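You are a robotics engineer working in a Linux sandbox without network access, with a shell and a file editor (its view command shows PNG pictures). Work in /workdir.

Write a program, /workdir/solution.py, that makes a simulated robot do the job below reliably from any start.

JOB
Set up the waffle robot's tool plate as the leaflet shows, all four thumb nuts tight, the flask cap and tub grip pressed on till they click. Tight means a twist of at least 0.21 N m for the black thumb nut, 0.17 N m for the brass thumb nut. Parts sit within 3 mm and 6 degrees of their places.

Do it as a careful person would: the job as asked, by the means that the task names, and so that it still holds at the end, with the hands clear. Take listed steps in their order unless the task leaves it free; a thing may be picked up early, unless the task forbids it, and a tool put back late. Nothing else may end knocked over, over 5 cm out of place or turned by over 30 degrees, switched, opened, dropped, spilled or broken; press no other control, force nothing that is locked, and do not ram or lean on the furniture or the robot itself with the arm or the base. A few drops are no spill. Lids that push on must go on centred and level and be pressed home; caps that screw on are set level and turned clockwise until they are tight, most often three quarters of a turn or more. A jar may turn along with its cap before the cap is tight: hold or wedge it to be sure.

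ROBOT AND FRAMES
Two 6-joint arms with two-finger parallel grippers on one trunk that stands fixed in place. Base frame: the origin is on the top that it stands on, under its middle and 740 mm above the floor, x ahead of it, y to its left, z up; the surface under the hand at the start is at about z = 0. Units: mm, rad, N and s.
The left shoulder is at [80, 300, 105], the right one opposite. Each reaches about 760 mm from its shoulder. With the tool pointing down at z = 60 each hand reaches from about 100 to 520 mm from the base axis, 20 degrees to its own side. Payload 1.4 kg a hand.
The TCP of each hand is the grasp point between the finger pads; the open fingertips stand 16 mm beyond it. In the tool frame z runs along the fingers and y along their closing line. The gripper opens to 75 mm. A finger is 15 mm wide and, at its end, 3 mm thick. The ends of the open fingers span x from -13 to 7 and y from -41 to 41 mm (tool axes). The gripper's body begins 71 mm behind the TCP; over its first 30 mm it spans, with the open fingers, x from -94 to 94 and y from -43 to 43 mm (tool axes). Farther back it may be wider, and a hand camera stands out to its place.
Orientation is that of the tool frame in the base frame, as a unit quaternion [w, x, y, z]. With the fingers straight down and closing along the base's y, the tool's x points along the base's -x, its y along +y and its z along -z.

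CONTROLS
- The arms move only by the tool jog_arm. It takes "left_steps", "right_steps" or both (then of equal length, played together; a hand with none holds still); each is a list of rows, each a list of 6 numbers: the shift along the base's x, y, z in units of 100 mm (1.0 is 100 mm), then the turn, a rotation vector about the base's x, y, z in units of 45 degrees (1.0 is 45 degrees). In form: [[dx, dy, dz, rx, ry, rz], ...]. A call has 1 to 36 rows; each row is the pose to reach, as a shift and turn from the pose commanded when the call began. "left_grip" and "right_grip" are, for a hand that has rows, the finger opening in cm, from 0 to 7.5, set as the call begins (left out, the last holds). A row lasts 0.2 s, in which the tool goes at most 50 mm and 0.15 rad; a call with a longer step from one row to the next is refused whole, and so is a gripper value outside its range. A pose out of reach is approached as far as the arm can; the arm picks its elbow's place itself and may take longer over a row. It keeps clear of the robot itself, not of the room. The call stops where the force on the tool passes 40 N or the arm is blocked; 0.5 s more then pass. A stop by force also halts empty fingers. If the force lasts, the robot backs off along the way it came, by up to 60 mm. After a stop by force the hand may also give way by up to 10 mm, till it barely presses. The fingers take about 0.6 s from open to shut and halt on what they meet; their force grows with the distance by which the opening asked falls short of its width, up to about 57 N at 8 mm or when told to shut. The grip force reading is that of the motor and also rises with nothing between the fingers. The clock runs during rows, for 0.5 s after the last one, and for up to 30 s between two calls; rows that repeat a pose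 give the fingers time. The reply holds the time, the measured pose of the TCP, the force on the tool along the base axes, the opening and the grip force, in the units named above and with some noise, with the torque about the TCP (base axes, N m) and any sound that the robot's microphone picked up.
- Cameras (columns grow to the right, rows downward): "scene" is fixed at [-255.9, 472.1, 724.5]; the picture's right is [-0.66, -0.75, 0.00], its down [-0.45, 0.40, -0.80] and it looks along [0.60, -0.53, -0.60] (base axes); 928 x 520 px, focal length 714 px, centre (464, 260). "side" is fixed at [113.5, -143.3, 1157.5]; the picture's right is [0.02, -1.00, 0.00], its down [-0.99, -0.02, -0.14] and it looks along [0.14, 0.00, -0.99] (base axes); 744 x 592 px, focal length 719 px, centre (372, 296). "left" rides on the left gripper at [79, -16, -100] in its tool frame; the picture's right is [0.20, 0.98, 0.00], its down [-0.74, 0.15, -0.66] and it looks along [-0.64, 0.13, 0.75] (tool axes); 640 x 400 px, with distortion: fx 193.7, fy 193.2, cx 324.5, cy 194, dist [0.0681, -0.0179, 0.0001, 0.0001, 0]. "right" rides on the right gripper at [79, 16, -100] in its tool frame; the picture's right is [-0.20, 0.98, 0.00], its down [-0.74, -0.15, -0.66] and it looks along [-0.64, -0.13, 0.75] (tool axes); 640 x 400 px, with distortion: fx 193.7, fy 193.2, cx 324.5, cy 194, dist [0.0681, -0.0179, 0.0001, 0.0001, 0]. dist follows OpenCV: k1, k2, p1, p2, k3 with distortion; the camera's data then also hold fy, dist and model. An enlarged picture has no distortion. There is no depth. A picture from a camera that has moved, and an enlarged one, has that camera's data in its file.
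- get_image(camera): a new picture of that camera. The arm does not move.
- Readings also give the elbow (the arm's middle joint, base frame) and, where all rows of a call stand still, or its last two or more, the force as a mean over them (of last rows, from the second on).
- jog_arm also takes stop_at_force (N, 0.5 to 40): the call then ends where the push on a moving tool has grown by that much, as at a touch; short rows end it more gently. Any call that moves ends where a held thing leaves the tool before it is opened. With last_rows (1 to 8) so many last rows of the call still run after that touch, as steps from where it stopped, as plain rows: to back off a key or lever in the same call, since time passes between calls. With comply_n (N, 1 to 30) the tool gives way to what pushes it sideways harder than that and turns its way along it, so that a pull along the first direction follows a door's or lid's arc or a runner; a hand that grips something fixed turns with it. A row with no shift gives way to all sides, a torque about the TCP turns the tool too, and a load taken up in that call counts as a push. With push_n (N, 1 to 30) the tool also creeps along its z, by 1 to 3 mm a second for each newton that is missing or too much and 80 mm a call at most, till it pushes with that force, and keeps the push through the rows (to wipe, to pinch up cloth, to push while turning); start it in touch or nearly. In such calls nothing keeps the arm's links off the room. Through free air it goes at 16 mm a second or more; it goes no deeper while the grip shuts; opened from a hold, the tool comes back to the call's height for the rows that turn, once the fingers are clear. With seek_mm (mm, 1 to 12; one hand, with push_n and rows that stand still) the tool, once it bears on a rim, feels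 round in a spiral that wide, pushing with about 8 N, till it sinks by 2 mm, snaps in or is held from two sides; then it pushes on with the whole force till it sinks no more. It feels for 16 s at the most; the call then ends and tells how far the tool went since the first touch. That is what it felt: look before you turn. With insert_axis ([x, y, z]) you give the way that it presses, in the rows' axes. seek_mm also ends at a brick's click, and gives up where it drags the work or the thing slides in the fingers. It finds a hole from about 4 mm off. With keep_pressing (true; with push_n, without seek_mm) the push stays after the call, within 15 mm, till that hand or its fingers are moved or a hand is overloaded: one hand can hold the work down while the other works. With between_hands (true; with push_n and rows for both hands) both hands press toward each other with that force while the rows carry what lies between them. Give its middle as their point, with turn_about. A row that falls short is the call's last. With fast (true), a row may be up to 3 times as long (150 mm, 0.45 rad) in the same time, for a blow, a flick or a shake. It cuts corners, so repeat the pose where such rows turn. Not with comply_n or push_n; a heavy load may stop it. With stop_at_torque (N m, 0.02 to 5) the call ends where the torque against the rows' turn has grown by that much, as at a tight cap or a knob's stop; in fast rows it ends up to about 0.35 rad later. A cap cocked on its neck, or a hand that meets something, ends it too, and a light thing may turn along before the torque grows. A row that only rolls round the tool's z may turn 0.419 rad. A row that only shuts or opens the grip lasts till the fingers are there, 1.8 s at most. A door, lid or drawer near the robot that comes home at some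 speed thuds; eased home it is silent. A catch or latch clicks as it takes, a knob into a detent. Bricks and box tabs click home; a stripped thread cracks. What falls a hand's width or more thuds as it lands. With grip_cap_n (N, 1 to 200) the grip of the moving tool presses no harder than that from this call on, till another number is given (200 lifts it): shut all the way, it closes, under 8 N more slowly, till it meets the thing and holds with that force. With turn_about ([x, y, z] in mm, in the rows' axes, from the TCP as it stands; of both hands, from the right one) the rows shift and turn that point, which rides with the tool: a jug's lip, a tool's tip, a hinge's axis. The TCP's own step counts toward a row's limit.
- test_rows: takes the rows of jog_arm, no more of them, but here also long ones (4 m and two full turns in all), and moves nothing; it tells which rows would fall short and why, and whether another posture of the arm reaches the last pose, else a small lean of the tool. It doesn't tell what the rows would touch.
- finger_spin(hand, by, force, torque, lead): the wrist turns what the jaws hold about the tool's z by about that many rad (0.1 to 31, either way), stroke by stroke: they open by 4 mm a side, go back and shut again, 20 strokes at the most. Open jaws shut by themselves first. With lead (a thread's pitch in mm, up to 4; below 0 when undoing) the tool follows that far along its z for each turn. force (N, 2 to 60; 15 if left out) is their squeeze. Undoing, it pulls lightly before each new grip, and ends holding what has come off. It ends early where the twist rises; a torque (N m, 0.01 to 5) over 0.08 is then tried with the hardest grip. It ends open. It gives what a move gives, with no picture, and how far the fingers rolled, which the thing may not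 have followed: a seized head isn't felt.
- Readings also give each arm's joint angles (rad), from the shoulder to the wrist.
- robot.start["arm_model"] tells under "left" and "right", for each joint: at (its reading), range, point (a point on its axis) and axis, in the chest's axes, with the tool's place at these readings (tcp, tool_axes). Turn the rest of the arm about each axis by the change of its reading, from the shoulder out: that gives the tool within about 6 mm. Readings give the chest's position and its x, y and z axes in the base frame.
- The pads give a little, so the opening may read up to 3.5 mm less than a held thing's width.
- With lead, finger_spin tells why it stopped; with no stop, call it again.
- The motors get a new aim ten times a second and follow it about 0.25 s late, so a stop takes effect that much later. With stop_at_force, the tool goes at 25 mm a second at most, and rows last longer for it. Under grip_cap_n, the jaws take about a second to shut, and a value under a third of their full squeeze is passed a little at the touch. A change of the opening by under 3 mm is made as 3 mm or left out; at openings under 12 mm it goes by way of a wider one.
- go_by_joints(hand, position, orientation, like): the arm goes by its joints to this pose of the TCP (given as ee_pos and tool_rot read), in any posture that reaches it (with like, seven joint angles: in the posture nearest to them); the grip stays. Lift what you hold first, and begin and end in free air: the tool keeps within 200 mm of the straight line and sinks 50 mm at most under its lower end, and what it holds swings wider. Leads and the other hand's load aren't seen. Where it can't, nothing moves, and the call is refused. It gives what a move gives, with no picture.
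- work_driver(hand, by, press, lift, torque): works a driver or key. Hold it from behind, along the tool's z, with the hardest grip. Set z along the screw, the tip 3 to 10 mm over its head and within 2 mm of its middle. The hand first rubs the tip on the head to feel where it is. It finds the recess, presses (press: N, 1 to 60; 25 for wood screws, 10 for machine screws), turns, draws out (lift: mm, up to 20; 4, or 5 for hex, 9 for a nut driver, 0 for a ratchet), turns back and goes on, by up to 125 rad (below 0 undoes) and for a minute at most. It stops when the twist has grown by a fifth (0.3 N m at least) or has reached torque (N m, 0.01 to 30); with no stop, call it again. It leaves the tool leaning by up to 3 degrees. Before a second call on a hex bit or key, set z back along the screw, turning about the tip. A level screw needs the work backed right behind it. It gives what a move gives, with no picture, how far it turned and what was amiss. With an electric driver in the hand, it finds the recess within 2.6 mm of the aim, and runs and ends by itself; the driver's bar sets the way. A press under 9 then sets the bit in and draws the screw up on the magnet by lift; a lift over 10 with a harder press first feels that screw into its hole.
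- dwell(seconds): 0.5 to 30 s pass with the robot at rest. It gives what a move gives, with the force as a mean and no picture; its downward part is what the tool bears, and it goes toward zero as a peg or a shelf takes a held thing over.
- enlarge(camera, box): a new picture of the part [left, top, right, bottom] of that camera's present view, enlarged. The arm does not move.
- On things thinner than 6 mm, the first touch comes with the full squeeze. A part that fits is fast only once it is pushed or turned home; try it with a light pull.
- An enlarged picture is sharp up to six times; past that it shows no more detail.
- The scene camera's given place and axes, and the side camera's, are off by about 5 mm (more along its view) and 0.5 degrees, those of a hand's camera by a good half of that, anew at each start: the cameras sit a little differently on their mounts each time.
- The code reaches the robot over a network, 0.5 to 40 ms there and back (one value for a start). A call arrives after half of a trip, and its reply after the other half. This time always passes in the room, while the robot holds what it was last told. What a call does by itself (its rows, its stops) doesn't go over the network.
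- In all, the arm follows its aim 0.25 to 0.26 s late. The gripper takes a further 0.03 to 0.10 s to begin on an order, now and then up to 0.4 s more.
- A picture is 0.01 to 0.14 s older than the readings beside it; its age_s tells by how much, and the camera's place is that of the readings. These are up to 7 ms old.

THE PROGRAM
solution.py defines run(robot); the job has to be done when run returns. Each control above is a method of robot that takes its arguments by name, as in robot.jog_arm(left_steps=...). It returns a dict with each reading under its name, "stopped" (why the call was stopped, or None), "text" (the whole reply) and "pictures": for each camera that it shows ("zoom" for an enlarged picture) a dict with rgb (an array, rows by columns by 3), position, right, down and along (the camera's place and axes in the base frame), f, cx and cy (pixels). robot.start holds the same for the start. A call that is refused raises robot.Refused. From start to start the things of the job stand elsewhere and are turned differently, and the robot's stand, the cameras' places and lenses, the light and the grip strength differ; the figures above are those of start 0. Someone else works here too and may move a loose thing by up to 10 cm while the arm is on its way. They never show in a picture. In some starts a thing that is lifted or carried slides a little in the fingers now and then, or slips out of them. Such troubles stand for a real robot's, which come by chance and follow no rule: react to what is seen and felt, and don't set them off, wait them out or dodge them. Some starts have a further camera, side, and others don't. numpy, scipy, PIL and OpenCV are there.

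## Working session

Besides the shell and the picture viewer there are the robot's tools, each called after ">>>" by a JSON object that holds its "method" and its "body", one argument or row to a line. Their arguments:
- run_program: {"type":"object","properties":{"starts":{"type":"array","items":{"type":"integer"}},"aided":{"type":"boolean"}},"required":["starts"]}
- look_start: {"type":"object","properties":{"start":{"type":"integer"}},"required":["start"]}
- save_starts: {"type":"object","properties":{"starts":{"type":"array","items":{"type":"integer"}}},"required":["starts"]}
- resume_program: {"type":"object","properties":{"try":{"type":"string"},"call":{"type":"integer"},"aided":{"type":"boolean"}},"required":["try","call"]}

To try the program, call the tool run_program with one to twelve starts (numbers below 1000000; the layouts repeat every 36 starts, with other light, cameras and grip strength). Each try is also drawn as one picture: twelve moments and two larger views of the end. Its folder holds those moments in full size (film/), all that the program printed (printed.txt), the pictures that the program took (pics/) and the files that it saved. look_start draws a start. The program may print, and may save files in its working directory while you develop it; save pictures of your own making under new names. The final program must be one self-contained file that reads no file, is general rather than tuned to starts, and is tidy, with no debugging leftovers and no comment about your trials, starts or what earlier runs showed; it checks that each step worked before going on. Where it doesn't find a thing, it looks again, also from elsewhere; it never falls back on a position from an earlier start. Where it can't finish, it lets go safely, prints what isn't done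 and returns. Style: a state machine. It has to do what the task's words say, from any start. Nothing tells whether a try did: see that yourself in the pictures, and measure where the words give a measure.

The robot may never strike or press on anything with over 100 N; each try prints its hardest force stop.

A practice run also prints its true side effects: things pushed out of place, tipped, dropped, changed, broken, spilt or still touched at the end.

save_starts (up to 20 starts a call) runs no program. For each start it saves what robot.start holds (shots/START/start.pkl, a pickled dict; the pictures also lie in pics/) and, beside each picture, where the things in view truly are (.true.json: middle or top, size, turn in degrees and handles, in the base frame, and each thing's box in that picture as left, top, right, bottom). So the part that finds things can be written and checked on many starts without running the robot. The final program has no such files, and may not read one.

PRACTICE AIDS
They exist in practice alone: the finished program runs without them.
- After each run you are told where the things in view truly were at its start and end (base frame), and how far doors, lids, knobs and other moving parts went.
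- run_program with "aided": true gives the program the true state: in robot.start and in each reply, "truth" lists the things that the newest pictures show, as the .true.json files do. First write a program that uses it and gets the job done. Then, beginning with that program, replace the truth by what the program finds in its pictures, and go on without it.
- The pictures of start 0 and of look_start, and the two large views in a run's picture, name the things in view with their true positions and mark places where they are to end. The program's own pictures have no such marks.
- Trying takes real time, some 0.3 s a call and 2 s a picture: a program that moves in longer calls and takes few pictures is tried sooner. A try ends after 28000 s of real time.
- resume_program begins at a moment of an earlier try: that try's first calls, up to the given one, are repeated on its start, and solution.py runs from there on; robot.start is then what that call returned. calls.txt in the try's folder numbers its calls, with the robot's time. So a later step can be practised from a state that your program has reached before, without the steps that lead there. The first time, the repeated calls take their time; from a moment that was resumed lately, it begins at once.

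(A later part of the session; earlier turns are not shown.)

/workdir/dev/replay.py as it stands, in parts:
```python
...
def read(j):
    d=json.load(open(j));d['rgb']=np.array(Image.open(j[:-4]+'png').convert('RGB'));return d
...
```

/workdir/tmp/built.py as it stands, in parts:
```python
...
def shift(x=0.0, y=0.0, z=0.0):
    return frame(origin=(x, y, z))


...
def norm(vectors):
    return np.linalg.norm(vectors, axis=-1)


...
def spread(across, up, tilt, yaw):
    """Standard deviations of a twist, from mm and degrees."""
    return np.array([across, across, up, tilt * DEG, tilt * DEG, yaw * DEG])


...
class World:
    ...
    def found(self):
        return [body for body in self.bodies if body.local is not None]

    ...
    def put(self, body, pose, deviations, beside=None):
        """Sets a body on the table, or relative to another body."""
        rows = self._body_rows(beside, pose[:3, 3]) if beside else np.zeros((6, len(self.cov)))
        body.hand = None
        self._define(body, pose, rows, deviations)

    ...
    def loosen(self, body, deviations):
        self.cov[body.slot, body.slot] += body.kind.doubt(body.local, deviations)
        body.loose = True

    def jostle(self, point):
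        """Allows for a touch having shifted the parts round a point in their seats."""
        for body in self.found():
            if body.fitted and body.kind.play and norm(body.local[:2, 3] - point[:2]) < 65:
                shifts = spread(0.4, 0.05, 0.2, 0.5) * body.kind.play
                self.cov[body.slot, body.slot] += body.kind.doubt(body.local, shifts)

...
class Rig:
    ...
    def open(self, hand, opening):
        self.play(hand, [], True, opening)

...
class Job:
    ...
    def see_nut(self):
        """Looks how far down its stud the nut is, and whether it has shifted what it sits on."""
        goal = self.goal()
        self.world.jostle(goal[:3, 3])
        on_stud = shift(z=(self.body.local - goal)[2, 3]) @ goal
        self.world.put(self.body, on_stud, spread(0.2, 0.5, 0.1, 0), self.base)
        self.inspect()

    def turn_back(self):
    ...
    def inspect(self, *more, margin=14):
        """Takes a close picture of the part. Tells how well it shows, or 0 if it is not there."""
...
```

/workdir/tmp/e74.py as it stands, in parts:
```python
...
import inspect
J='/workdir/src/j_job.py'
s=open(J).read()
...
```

```bash
cd /workdir && cat > tmp/e75.py <<'EOF'
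def edit(path,*pairs):
    s=open(path).read()
    for a,b in pairs:
        assert s.count(a)==1,(s.count(a),a)
        s=s.replace(a,b)
    open(path,'w').write(s)
edit('/workdir/src/j_job.py',
('''        """Looks how far down its stud the nut is, and whether it has shifted what it sits on."""
        goal = self.goal()
        self.world.jostle(goal[:3, 3])
        on_stud = shift(z=(self.body.local - goal)[2, 3]) @ goal
        self.world.put(self.body, on_stud, spread(0.2, 0.5, 0.1, 0), self.base)
        self.inspect()
''','''        """Looks how far down the nut is. The part that bears the stud is too hidden to be followed."""
        self.world.loosen(self.body, spread(0.05, 0.4, 0.05, 0))
        self.world.jostle(self.goal()[:3, 3], self.base)
        self.inspect()
'''))
edit('/workdir/src/f_world.py',
('''    def jostle(self, point):
        """Allows for a touch having shifted the parts round a point in their seats."""
        for body in self.found():
            if body.fitted and body.kind.play and norm(body.local[:2, 3] - point[:2]) < 65:
''','''    def jostle(self, point, spared=None):
        """Allows for a touch having shifted the parts round a point in their seats."""
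        for body in self.found():
            if body.fitted and body is not spared and norm(body.local[:2, 3] - point[:2]) < 65:
'''))
EOF
python3 tmp/e75.py && grep -n "def jostle" -A7 src/f_world.py && python3 dev/build.py && python3 tmp/unused.py; awk 'length>110' tmp/built.py; for s in 223 226 231; do echo == $s; grep -E "\] (PUT_BACK|!!)" -B7 runs/067_start$s/log.txt | grep -v test_rows | cut -c1-200 | head -24; done
```

```text
200:    def jostle(self, point, spared=None):
201-        """Allows for a touch having shifted the parts round a point in their seats."""
202-        for body in self.found():
203-            if body.fitted and body is not spared and norm(body.local[:2, 3] - point[:2]) < 65:
204-                shifts = spread(0.4, 0.05, 0.2, 0.5) * body.kind.play
205-                self.cov[body.slot, body.slot] += body.kind.doubt(body.local, shifts)
206-
207-    def forget(self, body):
/workdir/tmp/built.py 3088 lines
unused: []
dups []
== 223
[652|1163s]       at [-0.4 0.5 -0.7]
[653|1164s]   view 185 left plate 0.91 holder 0.99 grip 0.75 cradle 0.67 skewer 0.74 brush 0.82 skewer 0.83 tub 0.39
[653|1164s]       held err [-0.3 0.8 5.0][0.3 -0.4 -1.1] slide [1.3 0.7 -4.8][1.6 8.8 1.3]
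[653|1164s] INSERT [-0.3 0.8 5.0][0.3 -0.4 -1.1]
[654|1166s]     jog_ar l 3 [1.4 1.1 -9.2]  -> [349.5 198.6 49.8] F [-6 1 20] M [-0.36 -0.53 -0.32] gap 49.4 58.3   t894
[654|1166s]       at [-1.3 0.4 4.6]
[654|1166s] ALIGN 
[654|1166s] PUT_BACK 
== 226
[404|767s]     jog_ar l 2 [1.2 0.5 10.3]  -> [171.0 165.3 32.9] F [-0 -1 -2] M [-0.03 -0.02 0.02] gap 10.7 59.1   t616
[404|767s]       at [1.1 -0.4 0.7]
[405|768s]   view 106 left skewer 0.85
[405|768s]       held err [-127.0 244.5 -17.2][-0.9 -0.3 -81.3] slide [-0.2 0.1 0.1][0.3 -0.3 0.1]
[405|768s] CARRY 
[406|775s]     jog_ar l 24 [135.5 -229.0 34.9]  -> [316.3 -75.3 67.6] F [-7 8 -5] M [-0.44 -0.35 -0.03] gap 10.7 59.2   t621
[406|775s]       at [10.3 -10.9 -1.5]
[406|775s] !! Blocked
[406|775s] BACK_OFF 
[407|777s]     jog_ar l 4 [10.3 -10.5 29.3]  -> [330.4 -88.1 96.1] F [-3 3 -3] M [-0.49 -0.44 0.02] gap 10.7 59.3   t623
[407|777s]       at [13.9 -13.2 -2.2]
[407|777s] PUT_BACK 
== 231
[233|428s]     jog_ar r 1 [-0.3 -0.1 7.9]  -> [455.6 -95.6 26.6] F [0 0 -2] M [0.03 -0.04 -0.01] gap 26.5 54.4   t291
[233|428s]       at [-0.4 -0.3 -2.3]
[234|429s]   view 58 right nut 0.78
[234|429s]       held err [220.6 16.4 -16.3][-0.1 0.2 0.4] slide [-0.1 -0.0 -0.6][-0.0 -0.0 -0.0]
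[234|429s] CARRY 
[235|432s]     jog_ar r 17 [-224.6 -11.9 38.4]  -> [231.1 -107.9 71.5] F [0 -1 2] M [-0.05 0.02 0.02] gap 0.0 39.7 stopped in row 17 (right hand): the held thing left the tool; the commanded pose is n
[235|432s]       at [-0.8 0.4 3.6]
[235|432s] !! Slipped
--
[485|878s]   view 127 left skewer 0.89
[485|878s]       held err [220.2 349.4 -16.2][0.3 -0.9 100.2] slide [-0.2 -0.4 0.6][0.1 -0.6 1.2]
[485|878s] CARRY 
[486|885s]     jog_ar l 30 [-227.2 -357.4 31.9]  -> [300.2 -49.1 65.0] F [4 -6 1] M [0.01 0.06 0.03] gap 10.8 53.6   t675
[486|885s]       at [0.5 1.7 -3.6]
[487|886s]   view 128 left body 0.94 dock 0.96 holder 1.00 skewer 0.95 plate 1.00 skewer 0.93
[487|886s]       held err [-3.1 1.1 18.0][1.5 -3.9 0.9] slide [2.0 -1.0 -6.2][-0.8 -5.0 0.1]
[487|886s] PUT_BACK 
```

>>> {"method": "run_program", "body": {
  "starts": [252,253,255,257,259,261,265,269,270,271]
}}

```text
start 252: the program ran to its end; ended at 1150 s after 817 calls; force stops 0; side effects: none; picture: runs/068_start252/film.png
truly, at the start (base frame, mm): fork dock middle [314.0, 127.0, 6.0], turned 166.0 degrees; flask holder middle [141.0, -54.0, 18.0], turned -163.0 degrees; tub cradle middle [271.0, -405.0, 8.0], turned 98.0 degrees; fork body middle [505.0, -20.0, 23.0], turned 155.0 degrees; fork skewer middle [426.0, 231.0, 6.0], turned -14.0 degrees; fork skewer middle [514.0, 221.0, 6.0], turned -39.0 degrees; fork clamp middle [475.0, 112.0, 8.0], turned -95.0 degrees; small flask middle [545.0, -540.0, 46.0], turned 49.0 degrees; small batter tub middle [212.0, -540.0, 23.0], turned -19.0 degrees; corded pull block middle [476.0, -190.0, 16.0], turned -13.0 degrees; oil brush middle [542.0, -457.0, 36.0], turned -129.0 degrees; black thumb nut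 middle [479.0, 48.0, 8.0], turned -101.0 degrees; black thumb nut middle [216.0, 111.0, 8.0], turned 154.0 degrees; black thumb nut middle [158.0, -241.0, 8.0], turned -20.0 degrees; brass thumb nut middle [507.0, -111.0, 8.0], turned -60.0 degrees; flask cap middle [437.0, -118.0, 9.0], turned -78.0 degrees
truly, at the end (base frame, mm): fork dock middle [276.0, -25.0, 18.0], turned -90.0 degrees; flask holder middle [279.0, -115.0, 30.0], turned -90.0 degrees; tub cradle middle [315.0, -200.0, 20.0], turned -90.0 degrees; fork body middle [304.0, -25.0, 38.0], turned 91.0 degrees; fork skewer middle [348.0, -7.0, 32.0], turned -90.0 degrees; fork skewer middle [348.0, -45.0, 32.0], turned -90.0 degrees; fork clamp middle [304.0, -25.0, 43.0], turned -92.0 degrees; small flask middle [306.0, -114.0, 62.0], turned 65.0 degrees; small batter tub middle [342.0, -200.0, 39.0], turned -90.0 degrees; corded pull block middle [260.0, -280.0, 28.0], turned 90.0 degrees; oil brush middle [360.0, -280.0, 52.0], turned 126.0 degrees; black thumb nut middle [237.0, -25.0, 30.0], turned -9.0 degrees; black thumb nut middle [237.0, -115.0, 30.0], turned -99.0 degrees; black thumb nut middle [237.0, -200.0, 30.0], turned 148.0 degrees; brass thumb nut middle [304.0, -25.0, 59.0], turned -95.0 degrees; flask cap middle [306.0, -114.0, 105.0], turned -123.0 degrees
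The plate is set up.
real 1433 cpu 99 MB 383

start 253: the program ran to its end; ended at 1143 s after 821 calls; force stops 0; side effects: none; picture: runs/068_start253/film.png
truly, at the start (base frame, mm): fork dock middle [332.0, 377.0, 6.0], turned -80.0 degrees; flask holder middle [268.0, 626.0, 18.0], turned -165.0 degrees; tub cradle middle [170.0, -101.0, 8.0], turned 100.0 degrees; fork body middle [117.0, 131.0, 23.0], turned 12.0 degrees; fork skewer middle [414.0, 515.0, 6.0], turned 143.0 degrees; fork skewer middle [183.0, 412.0, 6.0], turned -171.0 degrees; fork clamp middle [469.0, 330.0, 8.0], turned 134.0 degrees; small flask middle [388.0, -140.0, 46.0], turned 65.0 degrees; small batter tub middle [327.0, -298.0, 23.0], turned 3.0 degrees; corded pull block middle [199.0, -233.0, 16.0], turned 53.0 degrees; oil brush middle [318.0, -53.0, 36.0], turned -138.0 degrees; black thumb nut middle [435.0, 219.0, 8.0], turned 15.0 degrees; black thumb nut middle [404.0, -64.0, 8.0], turned -154.0 degrees; black thumb nut middle [564.0, -76.0, 8.0], turned 136.0 degrees; brass thumb nut middle [318.0, -128.0, 8.0], turned 63.0 degrees; flask cap middle [461.0, 114.0, 9.0], turned 127.0 degrees
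truly, at the end (base frame, mm): fork dock middle [276.0, 275.0, 18.0], turned -90.0 degrees; flask holder middle [279.0, 185.0, 30.0], turned -90.0 degrees; tub cradle middle [315.0, 100.0, 20.0], turned -90.0 degrees; fork body middle [304.0, 275.0, 38.0], turned 91.0 degrees; fork skewer middle [348.0, 256.0, 32.0], turned -90.0 degrees; fork skewer middle [348.0, 294.0, 32.0], turned -90.0 degrees; fork clamp middle [304.0, 275.0, 43.0], turned 88.0 degrees; small flask middle [306.0, 186.0, 62.0], turned 94.0 degrees; small batter tub middle [342.0, 100.0, 39.0], turned -90.0 degrees; corded pull block middle [260.0, 20.0, 28.0], turned -90.0 degrees; oil brush middle [360.0, 20.0, 52.0], turned 102.0 degrees; black thumb nut middle [237.0, 100.0, 30.0], turned 3.0 degrees; black thumb nut middle [237.0, 185.0, 30.0], turned 91.0 degrees; black thumb nut middle [237.0, 275.0, 30.0], turned 169.0 degrees; brass thumb nut middle [304.0, 275.0, 59.0], turned 117.0 degrees; flask cap middle [306.0, 186.0, 105.0], turned -69.0 degrees
The plate is set up.
real 1437 cpu 100 MB 370

start 255: the program ran to its end; ended at 1347 s after 932 calls; force stops 0; side effects: none; picture: runs/068_start255/film.png
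truly, at the start (base frame, mm): fork dock middle [220.0, 61.0, 6.0], turned -52.0 degrees; flask holder middle [401.0, 70.0, 18.0], turned 50.0 degrees; tub cradle middle [294.0, -371.0, 8.0], turned -101.0 degrees; fork body middle [236.0, 192.0, 23.0], turned -65.0 degrees; fork skewer middle [491.0, 171.0, 6.0], turned -84.0 degrees; fork skewer middle [228.0, 362.0, 6.0], turned -14.0 degrees; fork clamp middle [377.0, 239.0, 8.0], turned 94.0 degrees; small flask middle [444.0, -579.0, 46.0], turned -15.0 degrees; small batter tub middle [234.0, -464.0, 23.0], turned -88.0 degrees; corded pull block middle [404.0, -483.0, 16.0], turned 0.0 degrees; oil brush middle [239.0, -568.0, 36.0], turned 76.0 degrees; black thumb nut middle [538.0, -17.0, 8.0], turned 177.0 degrees; black thumb nut middle [497.0, -224.0, 8.0], turned 151.0 degrees; black thumb nut middle [431.0, -82.0, 8.0], turned -126.0 degrees; brass thumb nut middle [543.0, -85.0, 8.0], turned 127.0 degrees; flask cap middle [434.0, -144.0, 9.0], turned -103.0 degrees
truly, at the end (base frame, mm): fork dock middle [276.0, -25.0, 18.0], turned -90.0 degrees; flask holder middle [279.0, -115.0, 30.0], turned -90.0 degrees; tub cradle middle [315.0, -200.0, 20.0], turned -90.0 degrees; fork body middle [304.0, -25.0, 38.0], turned -89.0 degrees; fork skewer middle [348.0, -6.0, 32.0], turned -90.0 degrees; fork skewer middle [348.0, -44.0, 32.0], turned -90.0 degrees; fork clamp middle [304.0, -25.0, 43.0], turned 88.0 degrees; small flask middle [308.0, -115.0, 62.0], turned -75.0 degrees; small batter tub middle [342.0, -199.0, 39.0], turned -90.0 degrees; corded pull block middle [260.0, -280.0, 28.0], turned 90.0 degrees; oil brush middle [360.0, -280.0, 52.0], turned 76.0 degrees; black thumb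 nut middle [237.0, -25.0, 30.0], turned 126.0 degrees; black thumb nut middle [237.0, -115.0, 30.0], turned -56.0 degrees; black thumb nut middle [237.0, -200.0, 30.0], turned -77.0 degrees; brass thumb nut middle [304.0, -25.0, 59.0], turned 76.0 degrees; flask cap middle [308.0, -115.0, 105.0], turned 62.0 degrees
The plate is set up.
real 1839 cpu 201 MB 369

start 257: the program ran to its end; ended at 1106 s after 779 calls; force stops 0; side effects: none; picture: runs/068_start257/film.png
truly, at the start (base frame, mm): fork dock middle [268.0, 108.0, 6.0], turned 99.0 degrees; flask holder middle [420.0, 73.0, 18.0], turned -60.0 degrees; tub cradle middle [207.0, -397.0, 8.0], turned -89.0 degrees; fork body middle [242.0, 208.0, 23.0], turned -24.0 degrees; fork skewer middle [517.0, 196.0, 6.0], turned -74.0 degrees; fork skewer middle [219.0, 302.0, 6.0], turned 54.0 degrees; fork clamp middle [453.0, 309.0, 8.0], turned 15.0 degrees; small flask middle [592.0, -467.0, 46.0], turned -80.0 degrees; small batter tub middle [197.0, -511.0, 23.0], turned -101.0 degrees; corded pull block middle [389.0, -394.0, 16.0], turned 131.0 degrees; oil brush middle [473.0, -555.0, 36.0], turned -79.0 degrees; black thumb nut middle [483.0, -177.0, 8.0], turned -155.0 degrees; black thumb nut middle [192.0, -55.0, 8.0], turned 79.0 degrees; black thumb nut middle [516.0, -56.0, 8.0], turned -64.0 degrees; brass thumb nut middle [466.0, -291.0, 8.0], turned -12.0 degrees; flask cap middle [138.0, -138.0, 9.0], turned 47.0 degrees
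truly, at the end (base frame, mm): fork dock middle [277.0, -25.0, 18.0], turned -90.0 degrees; flask holder middle [278.0, -115.0, 30.0], turned -90.0 degrees; tub cradle middle [314.0, -201.0, 20.0], turned -90.0 degrees; fork body middle [304.0, -25.0, 38.0], turned 92.0 degrees; fork skewer middle [348.0, -6.0, 32.0], turned -90.0 degrees; fork skewer middle [348.0, -44.0, 32.0], turned -90.0 degrees; fork clamp middle [304.0, -25.0, 43.0], turned -92.0 degrees; small flask middle [307.0, -115.0, 62.0], turned -50.0 degrees; small batter tub middle [342.0, -201.0, 39.0], turned -90.0 degrees; corded pull block middle [260.0, -280.0, 28.0], turned -90.0 degrees; oil brush middle [360.0, -280.0, 52.0], turned -169.0 degrees; black thumb nut middle [237.0, -115.0, 30.0], turned 43.0 degrees; black thumb nut middle [237.0, -200.0, 30.0], turned -70.0 degrees; black thumb nut middle [237.0, -25.0, 30.0], turned -44.0 degrees; brass thumb nut middle [304.0, -25.0, 59.0], turned -15.0 degrees; flask cap middle [307.0, -115.0, 105.0], turned 137.0 degrees
The plate is set up.
real 1428 cpu 116 MB 368

start 259: the program ran to its end; ended at 1123 s after 821 calls; force stops 0; side effects: none; picture: runs/068_start259/film.png
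truly, at the start (base frame, mm): fork dock middle [186.0, 542.0, 6.0], turned 148.0 degrees; flask holder middle [309.0, 509.0, 18.0], turned -179.0 degrees; tub cradle middle [185.0, 43.0, 8.0], turned -102.0 degrees; fork body middle [80.0, 533.0, 23.0], turned 72.0 degrees; fork skewer middle [420.0, 622.0, 6.0], turned -9.0 degrees; fork skewer middle [288.0, 753.0, 6.0], turned -55.0 degrees; fork clamp middle [510.0, 616.0, 8.0], turned 94.0 degrees; small flask middle [437.0, 251.0, 46.0], turned -51.0 degrees; small batter tub middle [255.0, -138.0, 23.0], turned 154.0 degrees; corded pull block middle [453.0, -175.0, 16.0], turned -8.0 degrees; oil brush middle [496.0, 31.0, 36.0], turned -128.0 degrees; black thumb nut middle [503.0, 399.0, 8.0], turned -24.0 degrees; black thumb nut middle [152.0, 237.0, 8.0], turned -97.0 degrees; black thumb nut middle [461.0, 89.0, 8.0], turned 16.0 degrees; brass thumb nut middle [396.0, 19.0, 8.0], turned -134.0 degrees; flask cap middle [475.0, 157.0, 9.0], turned -34.0 degrees
truly, at the end (base frame, mm): fork dock middle [276.0, 375.0, 18.0], turned -90.0 degrees; flask holder middle [279.0, 285.0, 30.0], turned -90.0 degrees; tub cradle middle [314.0, 200.0, 20.0], turned -90.0 degrees; fork body middle [304.0, 375.0, 38.0], turned 91.0 degrees; fork skewer middle [347.0, 394.0, 32.0], turned -90.0 degrees; fork skewer middle [348.0, 356.0, 32.0], turned -90.0 degrees; fork clamp middle [304.0, 375.0, 43.0], turned 89.0 degrees; small flask middle [306.0, 285.0, 62.0], turned 99.0 degrees; small batter tub middle [342.0, 200.0, 39.0], turned -90.0 degrees; corded pull block middle [260.0, 120.0, 28.0], turned 90.0 degrees; oil brush middle [360.0, 120.0, 52.0], turned -143.0 degrees; black thumb nut middle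 [237.0, 285.0, 30.0], turned -173.0 degrees; black thumb nut middle [237.0, 200.0, 30.0], turned -152.0 degrees; black thumb nut middle [237.0, 375.0, 30.0], turned 156.0 degrees; brass thumb nut middle [304.0, 375.0, 59.0], turned 54.0 degrees; flask cap middle [306.0, 285.0, 105.0], turned -79.0 degrees
The plate is set up.
real 1483 cpu 116 MB 406

start 261: the program ran to its end; ended at 1266 s after 957 calls; force stops 0; side effects: none; picture: runs/068_start261/film.png
truly, at the start (base frame, mm): fork dock middle [228.0, 81.0, 6.0], turned -77.0 degrees; flask holder middle [403.0, 116.0, 18.0], turned -76.0 degrees; tub cradle middle [290.0, -370.0, 8.0], turned -81.0 degrees; fork body middle [368.0, 201.0, 23.0], turned 2.0 degrees; fork skewer middle [59.0, 180.0, 6.0], turned 106.0 degrees; fork skewer middle [403.0, 336.0, 6.0], turned -36.0 degrees; fork clamp middle [452.0, 213.0, 8.0], turned 178.0 degrees; small flask middle [436.0, -305.0, 46.0], turned -171.0 degrees; small batter tub middle [170.0, -504.0, 23.0], turned -54.0 degrees; corded pull block middle [488.0, -394.0, 16.0], turned 163.0 degrees; oil brush middle [359.0, -525.0, 36.0], turned 19.0 degrees; black thumb nut middle [434.0, -14.0, 8.0], turned -15.0 degrees; black thumb nut middle [159.0, -198.0, 8.0], turned 169.0 degrees; black thumb nut middle [464.0, -223.0, 8.0], turned -155.0 degrees; brass thumb nut middle [449.0, -478.0, 8.0], turned -119.0 degrees; flask cap middle [449.0, -96.0, 9.0], turned 4.0 degrees
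truly, at the end (base frame, mm): fork dock middle [276.0, -25.0, 18.0], turned -90.0 degrees; flask holder middle [279.0, -115.0, 30.0], turned -90.0 degrees; tub cradle middle [315.0, -201.0, 20.0], turned -90.0 degrees; fork body middle [304.0, -25.0, 38.0], turned 91.0 degrees; fork skewer middle [348.0, -7.0, 32.0], turned -91.0 degrees; fork skewer middle [348.0, -45.0, 32.0], turned -91.0 degrees; fork clamp middle [303.0, -25.0, 43.0], turned 88.0 degrees; small flask middle [307.0, -115.0, 62.0], turned -125.0 degrees; small batter tub middle [342.0, -200.0, 39.0], turned -90.0 degrees; corded pull block middle [260.0, -280.0, 28.0], turned 90.0 degrees; oil brush middle [360.0, -280.0, 52.0], turned -86.0 degrees; black thumb nut middle [237.0, -115.0, 30.0], turned -71.0 degrees; black thumb nut middle [237.0, -200.0, 30.0], turned -172.0 degrees; black thumb nut middle [237.0, -25.0, 30.0], turned 62.0 degrees; brass thumb nut middle [304.0, -25.0, 59.0], turned 82.0 degrees; flask cap middle [307.0, -115.0, 105.0], turned 19.0 degrees
The plate is set up.
real 1677 cpu 143 MB 371

start 265: the program ran to its end; ended at 1141 s after 858 calls; force stops 0; side effects: none; picture: runs/068_start265/film.png
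truly, at the start (base frame, mm): fork dock middle [278.0, 405.0, 6.0], turned -169.0 degrees; flask holder middle [408.0, 368.0, 18.0], turned -83.0 degrees; tub cradle middle [161.0, -65.0, 8.0], turned -98.0 degrees; fork body middle [335.0, 613.0, 23.0], turned -113.0 degrees; fork skewer middle [452.0, 505.0, 6.0], turned -126.0 degrees; fork skewer middle [315.0, 539.0, 6.0], turned -85.0 degrees; fork clamp middle [142.0, 505.0, 8.0], turned 128.0 degrees; small flask middle [274.0, -308.0, 46.0], turned -77.0 degrees; small batter tub middle [200.0, -205.0, 23.0], turned -56.0 degrees; corded pull block middle [510.0, -251.0, 16.0], turned 2.0 degrees; oil brush middle [313.0, -69.0, 36.0], turned 108.0 degrees; black thumb nut middle [159.0, 271.0, 8.0], turned -43.0 degrees; black thumb nut middle [437.0, 66.0, 8.0], turned -151.0 degrees; black thumb nut middle [445.0, 203.0, 8.0], turned -113.0 degrees; brass thumb nut middle [434.0, 126.0, 8.0], turned -107.0 degrees; flask cap middle [436.0, -25.0, 9.0], turned -11.0 degrees
truly, at the end (base frame, mm): fork dock middle [277.0, 275.0, 18.0], turned -90.0 degrees; flask holder middle [279.0, 185.0, 30.0], turned -90.0 degrees; tub cradle middle [314.0, 100.0, 20.0], turned -90.0 degrees; fork body middle [304.0, 275.0, 38.0], turned 91.0 degrees; fork skewer middle [348.0, 255.0, 32.0], turned -90.0 degrees; fork skewer middle [348.0, 293.0, 32.0], turned -90.0 degrees; fork clamp middle [304.0, 275.0, 43.0], turned -92.0 degrees; small flask middle [307.0, 185.0, 62.0], turned 163.0 degrees; small batter tub middle [342.0, 99.0, 39.0], turned -90.0 degrees; corded pull block middle [260.0, 20.0, 28.0], turned 90.0 degrees; oil brush middle [360.0, 20.0, 52.0], turned 123.0 degrees; black thumb nut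 middle [237.0, 100.0, 30.0], turned -131.0 degrees; black thumb nut middle [237.0, 275.0, 30.0], turned 142.0 degrees; black thumb nut middle [237.0, 185.0, 30.0], turned 87.0 degrees; brass thumb nut middle [304.0, 275.0, 59.0], turned 116.0 degrees; flask cap middle [307.0, 185.0, 105.0], turned -41.0 degrees
The plate is set up.
real 1489 cpu 121 MB 367

start 269: the program ran to its end; ended at 1093 s after 785 calls; force stops 0; side effects: none; picture: runs/068_start269/film.png
truly, at the start (base frame, mm): fork dock middle [168.0, -33.0, 6.0], turned -60.0 degrees; flask holder middle [441.0, -28.0, 18.0], turned -76.0 degrees; tub cradle middle [184.0, -464.0, 8.0], turned -128.0 degrees; fork body middle [219.0, 134.0, 23.0], turned -13.0 degrees; fork skewer middle [319.0, 68.0, 6.0], turned -87.0 degrees; fork skewer middle [508.0, 91.0, 6.0], turned -101.0 degrees; fork clamp middle [291.0, 205.0, 8.0], turned -99.0 degrees; small flask middle [378.0, -612.0, 46.0], turned 19.0 degrees; small batter tub middle [253.0, -647.0, 23.0], turned -137.0 degrees; corded pull block middle [516.0, -652.0, 16.0], turned 138.0 degrees; oil brush middle [389.0, -441.0, 36.0], turned 115.0 degrees; black thumb nut middle [459.0, -162.0, 8.0], turned -140.0 degrees; black thumb nut middle [164.0, -174.0, 8.0], turned -19.0 degrees; black thumb nut middle [168.0, -313.0, 8.0], turned -115.0 degrees; brass thumb nut middle [548.0, 6.0, 8.0], turned -9.0 degrees; flask cap middle [453.0, -511.0, 9.0], turned -174.0 degrees
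truly, at the end (base frame, mm): fork dock middle [276.0, -125.0, 18.0], turned -90.0 degrees; flask holder middle [278.0, -215.0, 30.0], turned -90.0 degrees; tub cradle middle [314.0, -300.0, 20.0], turned -90.0 degrees; fork body middle [304.0, -125.0, 38.0], turned -89.0 degrees; fork skewer middle [348.0, -106.0, 32.0], turned -90.0 degrees; fork skewer middle [348.0, -144.0, 32.0], turned -90.0 degrees; fork clamp middle [303.0, -125.0, 43.0], turned -92.0 degrees; small flask middle [306.0, -216.0, 62.0], turned 109.0 degrees; small batter tub middle [341.0, -299.0, 39.0], turned -90.0 degrees; corded pull block middle [260.0, -380.0, 28.0], turned 90.0 degrees; oil brush middle [360.0, -380.0, 52.0], turned -83.0 degrees; black thumb nut middle [237.0, -125.0, 30.0], turned 48.0 degrees; black thumb nut middle [237.0, -215.0, 30.0], turned -30.0 degrees; black thumb nut middle [237.0, -300.0, 30.0], turned -156.0 degrees; brass thumb nut middle [304.0, -125.0, 59.0], turned -102.0 degrees; flask cap middle [306.0, -216.0, 105.0], turned -115.0 degrees
The plate is set up.
real 1404 cpu 105 MB 372

start 270: the program ran to its end; ended at 1286 s after 934 calls; force stops 0; side effects: none; picture: runs/068_start270/film.png
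truly, at the start (base frame, mm): fork dock middle [205.0, 194.0, 6.0], turned -106.0 degrees; flask holder middle [545.0, 223.0, 18.0], turned -84.0 degrees; tub cradle middle [324.0, -294.0, 8.0], turned -100.0 degrees; fork body middle [102.0, 50.0, 23.0], turned 157.0 degrees; fork skewer middle [393.0, 319.0, 6.0], turned 138.0 degrees; fork skewer middle [198.0, 330.0, 6.0], turned 22.0 degrees; fork clamp middle [480.0, 429.0, 8.0], turned -172.0 degrees; small flask middle [480.0, -494.0, 46.0], turned -22.0 degrees; small batter tub middle [276.0, -458.0, 23.0], turned 48.0 degrees; corded pull block middle [464.0, -407.0, 16.0], turned -22.0 degrees; oil brush middle [192.0, -221.0, 36.0], turned -25.0 degrees; black thumb nut middle [329.0, 168.0, 8.0], turned 86.0 degrees; black thumb nut middle [493.0, -33.0, 8.0], turned 52.0 degrees; black thumb nut middle [149.0, -75.0, 8.0], turned -117.0 degrees; brass thumb nut middle [502.0, -181.0, 8.0], turned -178.0 degrees; flask cap middle [470.0, 55.0, 9.0], turned -27.0 degrees
truly, at the end (base frame, mm): fork dock middle [276.0, 75.0, 18.0], turned -90.0 degrees; flask holder middle [279.0, -15.0, 30.0], turned -90.0 degrees; tub cradle middle [315.0, -100.0, 20.0], turned -90.0 degrees; fork body middle [304.0, 75.0, 38.0], turned 91.0 degrees; fork skewer middle [348.0, 56.0, 32.0], turned -90.0 degrees; fork skewer middle [348.0, 94.0, 32.0], turned -90.0 degrees; fork clamp middle [304.0, 75.0, 43.0], turned -92.0 degrees; small flask middle [307.0, -16.0, 62.0], turned 53.0 degrees; small batter tub middle [342.0, -100.0, 39.0], turned -90.0 degrees; corded pull block middle [260.0, -180.0, 28.0], turned 90.0 degrees; oil brush middle [360.0, -180.0, 52.0], turned 170.0 degrees; black thumb nut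 middle [237.0, -15.0, 30.0], turned 14.0 degrees; black thumb nut middle [237.0, 75.0, 30.0], turned 70.0 degrees; black thumb nut middle [237.0, -100.0, 30.0], turned 141.0 degrees; brass thumb nut middle [304.0, 75.0, 59.0], turned 161.0 degrees; flask cap middle [307.0, -16.0, 105.0], turned 93.0 degrees
The plate is set up.
real 1642 cpu 146 MB 374

start 271: the program ran to its end; ended at 1075 s after 1341 calls; force stops 0; side effects: none; picture: runs/068_start271/film.png
truly, at the start (base frame, mm): fork dock middle [259.0, 473.0, 6.0], turned 70.0 degrees; flask holder middle [478.0, 517.0, 18.0], turned -157.0 degrees; tub cradle middle [190.0, 43.0, 8.0], turned 79.0 degrees; fork body middle [372.0, 638.0, 23.0], turned 64.0 degrees; fork skewer middle [240.0, 681.0, 6.0], turned -76.0 degrees; fork skewer middle [385.0, 742.0, 6.0], turned -61.0 degrees; fork clamp middle [49.0, 495.0, 8.0], turned -143.0 degrees; small flask middle [619.0, -69.0, 46.0], turned 131.0 degrees; small batter tub middle [320.0, -178.0, 23.0], turned -36.0 degrees; corded pull block middle [441.0, 37.0, 16.0], turned 4.0 degrees; oil brush middle [430.0, 137.0, 36.0], turned 137.0 degrees; black thumb nut middle [430.0, 403.0, 8.0], turned 168.0 degrees; black thumb nut middle [521.0, 158.0, 8.0], turned 172.0 degrees; black thumb nut middle [502.0, 323.0, 8.0], turned -106.0 degrees; brass thumb nut middle [137.0, 319.0, 8.0], turned -2.0 degrees; flask cap middle [492.0, 243.0, 9.0], turned -94.0 degrees
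truly, at the end (base frame, mm): fork dock middle [277.0, 375.0, 18.0], turned -90.0 degrees; flask holder middle [278.0, 285.0, 30.0], turned -90.0 degrees; tub cradle middle [315.0, 200.0, 20.0], turned -90.0 degrees; fork body middle [304.0, 376.0, 38.0], turned -90.0 degrees; fork skewer middle [348.0, 395.0, 32.0], turned -90.0 degrees; fork skewer middle [348.0, 357.0, 32.0], turned -90.0 degrees; fork clamp middle [304.0, 376.0, 43.0], turned 90.0 degrees; small flask middle [619.0, -69.0, 46.0], turned 131.0 degrees; small batter tub middle [320.0, -178.0, 23.0], turned -36.0 degrees; corded pull block middle [441.0, 37.0, 16.0], turned 4.0 degrees; oil brush middle [430.0, 137.0, 36.0], turned 137.0 degrees; black thumb nut middle [237.0, 200.0, 30.0], turned 144.0 degrees; black thumb nut middle [237.0, 375.0, 30.0], turned 74.0 degrees; black thumb nut middle [237.0, 285.0, 30.0], turned -29.0 degrees; brass thumb nut middle [137.0, 319.0, 8.0], turned -2.0 degrees; flask cap middle [492.0, 243.0, 9.0], turned -94.0 degrees
Not done: brass nut, batter tub, flask, tub grip, flask cap, oil brush, pull block.
real 1765 cpu 278 MB 276
```

```bash
cd /workdir; cp -r src tmp/src_068; for r in runs/068_*; do echo -n "$(grep -E '\] TIGHTEN' $r/log.txt | tail -1 | sed 's/^[^ ]* TIGHTEN //');  "; done; echo; n=$(grep -n "CHOOSE brass" runs/068_start271/log.txt | head -1 | cut -d: -f1); tail -n +$n runs/068_start271/log.txt | grep -v "test_rows\| at \[\|view " | sed "s/jog_ar //" | cut -c1-150 | grep -E "\] [A-Z!]|hunt|reach" | head -70;  tail -n +$n runs/068_start271/log.txt | grep APPROACH; tail -n +$n runs/068_start271/log.txt | grep -c test_rows;  tail -n +$n runs/068_start271/log.txt | grep test_rows | cut -c1-230 | sed -n '1,3p;40,42p'; ls runs/068_start271/*.pkl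 | tail -12
```

```text
[0.7 0.1 -0.8] 0.9;  [0.3 -0.2 -1.4] 1.0;  [0.3 0.6 -1.6] 0.5;  [-0.2 -0.2 -0.4] 0.7;  [0.1 -0.3 -0.5] 0.4;  [1.2 -1.0 -0.9] 0.6;  [0.3 -0.1 -1.1] 0.5;  [0.5 -0.3 -1.5] 0.4;  [-0.1 -0.2 -0.5] 0.4;  [0.3 -0.1 0.4] 0.7;  
[518|1037s] CHOOSE brass nut try 0 missing []
[524|1043s] SEARCH 
[525|1045s]     l 15 [-105.9 162.4 219.9]  -> [195.5 536.2 305.1] F [2 2 5] M [-0.01 0.07 0.00] gap 64.6 0.0   t817
[527|1051s]     r 34 [-50.6 728.5 -119.9]  -> [146.6 189.5 180.4] F [2 10 4] M [-0.08 0.01 -0.03] gap 35.0 0.1   t825
[532|1057s]       hunt brass 20 poses -> [140.3 314.8 0.3][-0 0 0] 0.96 46 False 1s
[534|1063s]     r 17 [-0.8 33.0 47.6]  -> [144.8 224.0 231.4] F [-2 -6 -4] M [0.01 -0.06 0.01] gap 35.0 0.0   t832
[539|1070s]       hunt brass 35 poses -> [140.3 314.9 0.1][-0 0 0] 0.96 84 True 3s
[539|1070s] CHOOSE brass nut try 1 missing []
[539|1070s] CLEAR_WAY 
[539|1070s] SHOVE 
[540|1078s]     r 32 [51.0 -761.0 73.0]  -> [197.3 -538.8 303.8] F [1 -2 1] M [-0.03 -0.02 -0.04] gap 35.0 0.0   t844
[735|1190s] SEARCH 
[737|1194s]     r 34 [-49.9 728.2 -120.7]  -> [145.7 189.1 183.0] F [-0 -5 -2] M [0.00 0.01 -0.02] gap 35.0 0.0   t875
[742|1201s]       hunt brass 20 poses -> [140.3 315.0 0.1][-0 0 0] 0.96 46 False 1s
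[744|1206s]     r 17 [0.1 34.2 45.9]  -> [146.1 224.1 226.6] F [-0 -0 -2] M [0.02 -0.07 0.02] gap 35.0 0.1   t882
[749|1213s]       hunt brass 35 poses -> [140.3 314.9 0.2][-0 0 12] 0.96 84 True 3s
[749|1213s] CHOOSE brass nut try 4 missing []
[749|1213s] CLEAR_WAY 
[749|1213s] SHOVE 
[750|1222s]     r 32 [49.8 -762.0 76.9]  -> [199.0 -538.4 305.6] F [2 -2 4] M [0.00 0.00 0.02] gap 35.0 0.0   t894
[906|1336s] SEARCH 
[908|1344s]     r 34 [-49.3 727.5 -121.9]  -> [146.1 186.9 183.9] F [-1 -8 -4] M [-0.02 0.03 -0.08] gap 35.0 0.1   t926
[913|1353s]       hunt brass 21 poses -> [140.3 315.2 -0.1][-0 0 0] 0.96 46 False 3s
[915|1359s]     r 17 [0.0 36.1 45.1]  -> [146.6 226.9 229.5] F [2 6 3] M [0.00 -0.02 0.05] gap 35.0 0.3   t934
[920|1369s]       hunt brass 36 poses -> [140.3 314.8 0.2][-0 0 0] 0.97 85 True 6s
[920|1369s] CHOOSE brass nut try 7 missing []
[920|1370s] CLEAR_WAY 
[920|1370s] SHOVE 
[921|1382s]     r 32 [48.6 -764.0 73.7]  -> [195.3 -539.2 303.9] F [1 -1 2] M [0.01 -0.02 -0.02] gap 35.0 0.1   t950
[1116|1532s] SEARCH 
[1118|1537s]     r 35 [-50.3 728.7 -120.1]  -> [144.5 189.9 184.6] F [1 3 3] M [-0.09 0.00 -0.05] gap 35.0 0.0   t995
[1123|1545s]       hunt brass 19 poses -> [140.3 315.1 -0.0][-0 0 0] 0.94 44 False 2s
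[1125|1549s]     r 17 [0.8 32.7 44.7]  -> [146.3 223.7 226.0] F [-1 -4 -3] M [-0.05 -0.07 -0.05] gap 35.0 0.1   t1002
[1130|1557s]       hunt brass 34 poses -> [140.3 314.8 0.2][-0 0 0] 0.96 84 True 3s
[1130|1557s] CHOOSE brass nut try 10 missing []
[1130|1557s] CLEAR_WAY 
[1130|1557s] SHOVE 
[1131|1569s]     r 32 [50.1 -760.7 77.0]  -> [198.9 -537.8 304.6] F [-0 -0 -2] M [-0.03 -0.08 0.04] gap 35.0 0.0   t1015
[1326|1728s] SEARCH 
[1328|1736s]     r 34 [-50.2 727.3 -121.2]  -> [146.1 189.4 181.5] F [0 -2 -3] M [-0.05 -0.02 0.02] gap 35.0 0.0   t1054
[1333|1743s]       hunt brass 20 poses -> [140.2 314.7 0.3][-0 0 0] 0.96 46 False 2s
[1335|1749s]     r 17 [0.4 33.1 46.7]  -> [145.6 223.6 229.0] F [-2 -6 -3] M [0.02 -0.04 0.00] gap 35.0 0.1   t1062
[1340|1758s]       hunt brass 35 poses -> [140.2 314.7 0.3][-0 0 12] 0.97 84 True 4s
[1340|1758s] CHOOSE brass nut try 13 missing []
[1340|1758s] FINISH cradle [0.0 0.5 -0.2] 0.3 holder [-0.3 -0.3 -0.2] 0.4 dock [0.3 0.4 -0.2] 0.1 nut [-0.1 -0.3 0.2] 0.5 nut [-0.1 -0.1 0.1] 0.4 nut 
[1341|1765s]     r 32 [49.7 -761.4 74.8]  -> [198.5 -538.5 304.5] F [0 -1 -1] M [0.01 -0.07 0.00] gap 35.0 0.1   t1075
[1341|1765s] REPORT 
744
[519|1038s]     test_rows left hand would fall short: row 24, 25, 26, 27, 28, 29, 30, 31, 32, 33, 34 (row 24: the arm would meet the robot's body; short by 13.0 mm and 0.122 rad; no clear posture reaches the last pose from here; i
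[521|1040s]     test_rows left hand would fall short: row 26, 27, 28, 29, 30, 31, 32, 33, 34 (row 26: the arm would meet the robot's body; short by 11.0 mm and 0.087 rad; no clear posture reaches the last pose from here; it does w
[523|1042s]     test_rows left hand would fall short: row 25, 26, 27, 28, 29, 30, 31, 32, 33, 34 (row 25: the arm would meet the robot's body; short by 11.0 mm and 0.087 rad; no clear posture reaches the last pose from here)
[577|1099s]     test_rows left hand would fall short: row 18, 19, 20, 21, 22, 23, 24, 25, 26, 27, 28, 29, 30, 31, 32, 33, 34 (row 18: the arm would meet the robot's body; short by 8.0 mm and 0.035 rad; no clear posture reaches the
[578|1099s]     test_rows left hand would fall short: row 26, 27, 28, 29, 30, 31, 32, 33, 34 (row 26: the arm would meet the robot's body; short by 6.0 mm and 0.0 rad; no clear posture reaches the last pose from here; it does with
[579|1099s]     test_rows left hand would fall short: row 18, 19, 20, 21, 22, 23, 24, 25, 26, 27, 28, 29, 30, 31, 32, 33, 34 (row 18: the arm would meet the robot's body; short by 32.0 mm and 0.105 rad; another posture of the arm 
runs/068_start271/s0488_choose.pkl
runs/068_start271/s0518_choose.pkl
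runs/068_start271/s0524_search.pkl
runs/068_start271/s0539_choose.pkl
runs/068_start271/s0735_search.pkl
runs/068_start271/s0749_choose.pkl
runs/068_start271/s0906_search.pkl
runs/068_start271/s0920_choose.pkl
runs/068_start271/s1116_search.pkl
runs/068_start271/s1130_choose.pkl
runs/068_start271/s1326_search.pkl
runs/068_start271/s1340_choose.pkl
```

```bash
cd /workdir && grep -n "^def \|^class " src/h_planner.py; sed -n '/^# The opening with which a part is pushed\|^FORK/,/^def plan_stroke/p' src/h_planner.py
```

```text
7:class Move:
24:def skewed(tools, centres, skew):
35:def approach_opening(width, room=14):
39:def release_opening(width):
43:class Grasps:
96:def stopovers(world, kind, rests, terrain, count=120):
113:def toppling(kind, pose):
123:class Picks:
130:def rate_picks(world, body, grasps, terrain):
149:def rate_stays(world, grasps, terrain, stops):
155:def cheapest_move(grasps, picks, targets, placings, finals=0):
167:def plan_move(world, body, grasps, step, goal, but=()):
199:def plan_aside(world, body, grasps):
212:def in_the_way(world, body, grasps, step, goal):
229:def forks_behind(body, terrain, bearing):
241:def plan_shoves(world, body, grasps):
269:def plan_stroke(world, body, seat):
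284:def raised(world, hand, tools, heights):
301:def plan_lookouts(world, point, used):
317:def swung(body):
324:def plan_way(world, hand, goal, opening, floor=0.0):
FORK = 10.0  # the opening with which a part is pushed
FORKS = grid(range(-30, 31, 10), range(-40, 41, 10), (0, 180)) * DEG  # the tool's lean, cant and roll


def forks_behind(body, terrain, bearing):
    """Tool poses from which the fingers, a little open, push a part along a bearing."""
    kind, tips, ahead = body.kind, fingers_at(FORK), rot(Z * bearing) @ X
    middle = apply(body.local, Z * np.mean(kind.core[2:]))
    tools = np.array([shift(*middle) @ turn(Z, bearing) @ turn(Y, lean) @ turn(X, cant) @ turn(Z, roll)
                      @ FINGERS_DOWN @ shift(z=-8) for lean, cant, roll in FORKS])
    tools[:, 2, 3] += lowest(kind.shape, body.local) + 3 - terrain.under(terrain.bare, tools, tips)[0].min(1)
    for _ in range(int(kind.shape.radius + 10)):
        tools[terrain.gap(terrain.narrow, shift(*3 * ahead) @ tools, tips) < 1.2, :3, 3] -= 2 * ahead
    return tools


def plan_shoves(world, body, grasps):
    """Ways to push a part to where it can be gripped, the best first: hand, tool's poses and shift."""
    kind, openings, shoves = body.kind, np.full(len(FORKS), FORK), []
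    everything, others = terrain_of(world), terrain_of(world, but=[body])

    def free_at(tools, terrain):
        spares = [world.solve(hand, np.array([tools, shift(z=15) @ tools]))[1].min(0) for hand in SIDES]
        return terrain.admits(tools, openings) & (np.array(spares) > 2 * DEG)

    for bearing in np.arange(0, 360, 15) * DEG:
        tools, ahead = forks_behind(body, everything, bearing), rot(Z * bearing) @ X
        behind = np.logical_and.accumulate([free_at(shift(*-back * ahead) @ tools, everything)
                                            for back in range(0, 181, 15)])[::3]
        for length in range(10, 101, 10):
            there = shift(*(length - 6) * ahead) @ body.local
            behind &= free_at(shift(*length * ahead) @ tools, others)
            if not behind.any() or abs(others.gap(others.bare, there, outline_points(kind.shape))) > 2:
                break
            if length in (40, 70, 100):
                cost = length / 40 + grasps.rate(world, others, there @ kind.symmetries, 15,
                                                 approach_opening(grasps.widths)).min()
                for back, hand, fork in np.argwhere(behind & np.isfinite(cost)):
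                    poses = [shift(*s * ahead) @ tools[fork] for s in np.linspace(-45 * back, length, 12)]
                    shoves.append((cost - back / 10 + 4 * norm(FORKS[fork, :2]) ** 2,
                                   list(SIDES)[hand], np.array(poses), length * ahead))
    return [shove[1:] for shove in sorted(shoves, key=lambda shove: shove[0])]


def plan_stroke(world, body, seat):
```

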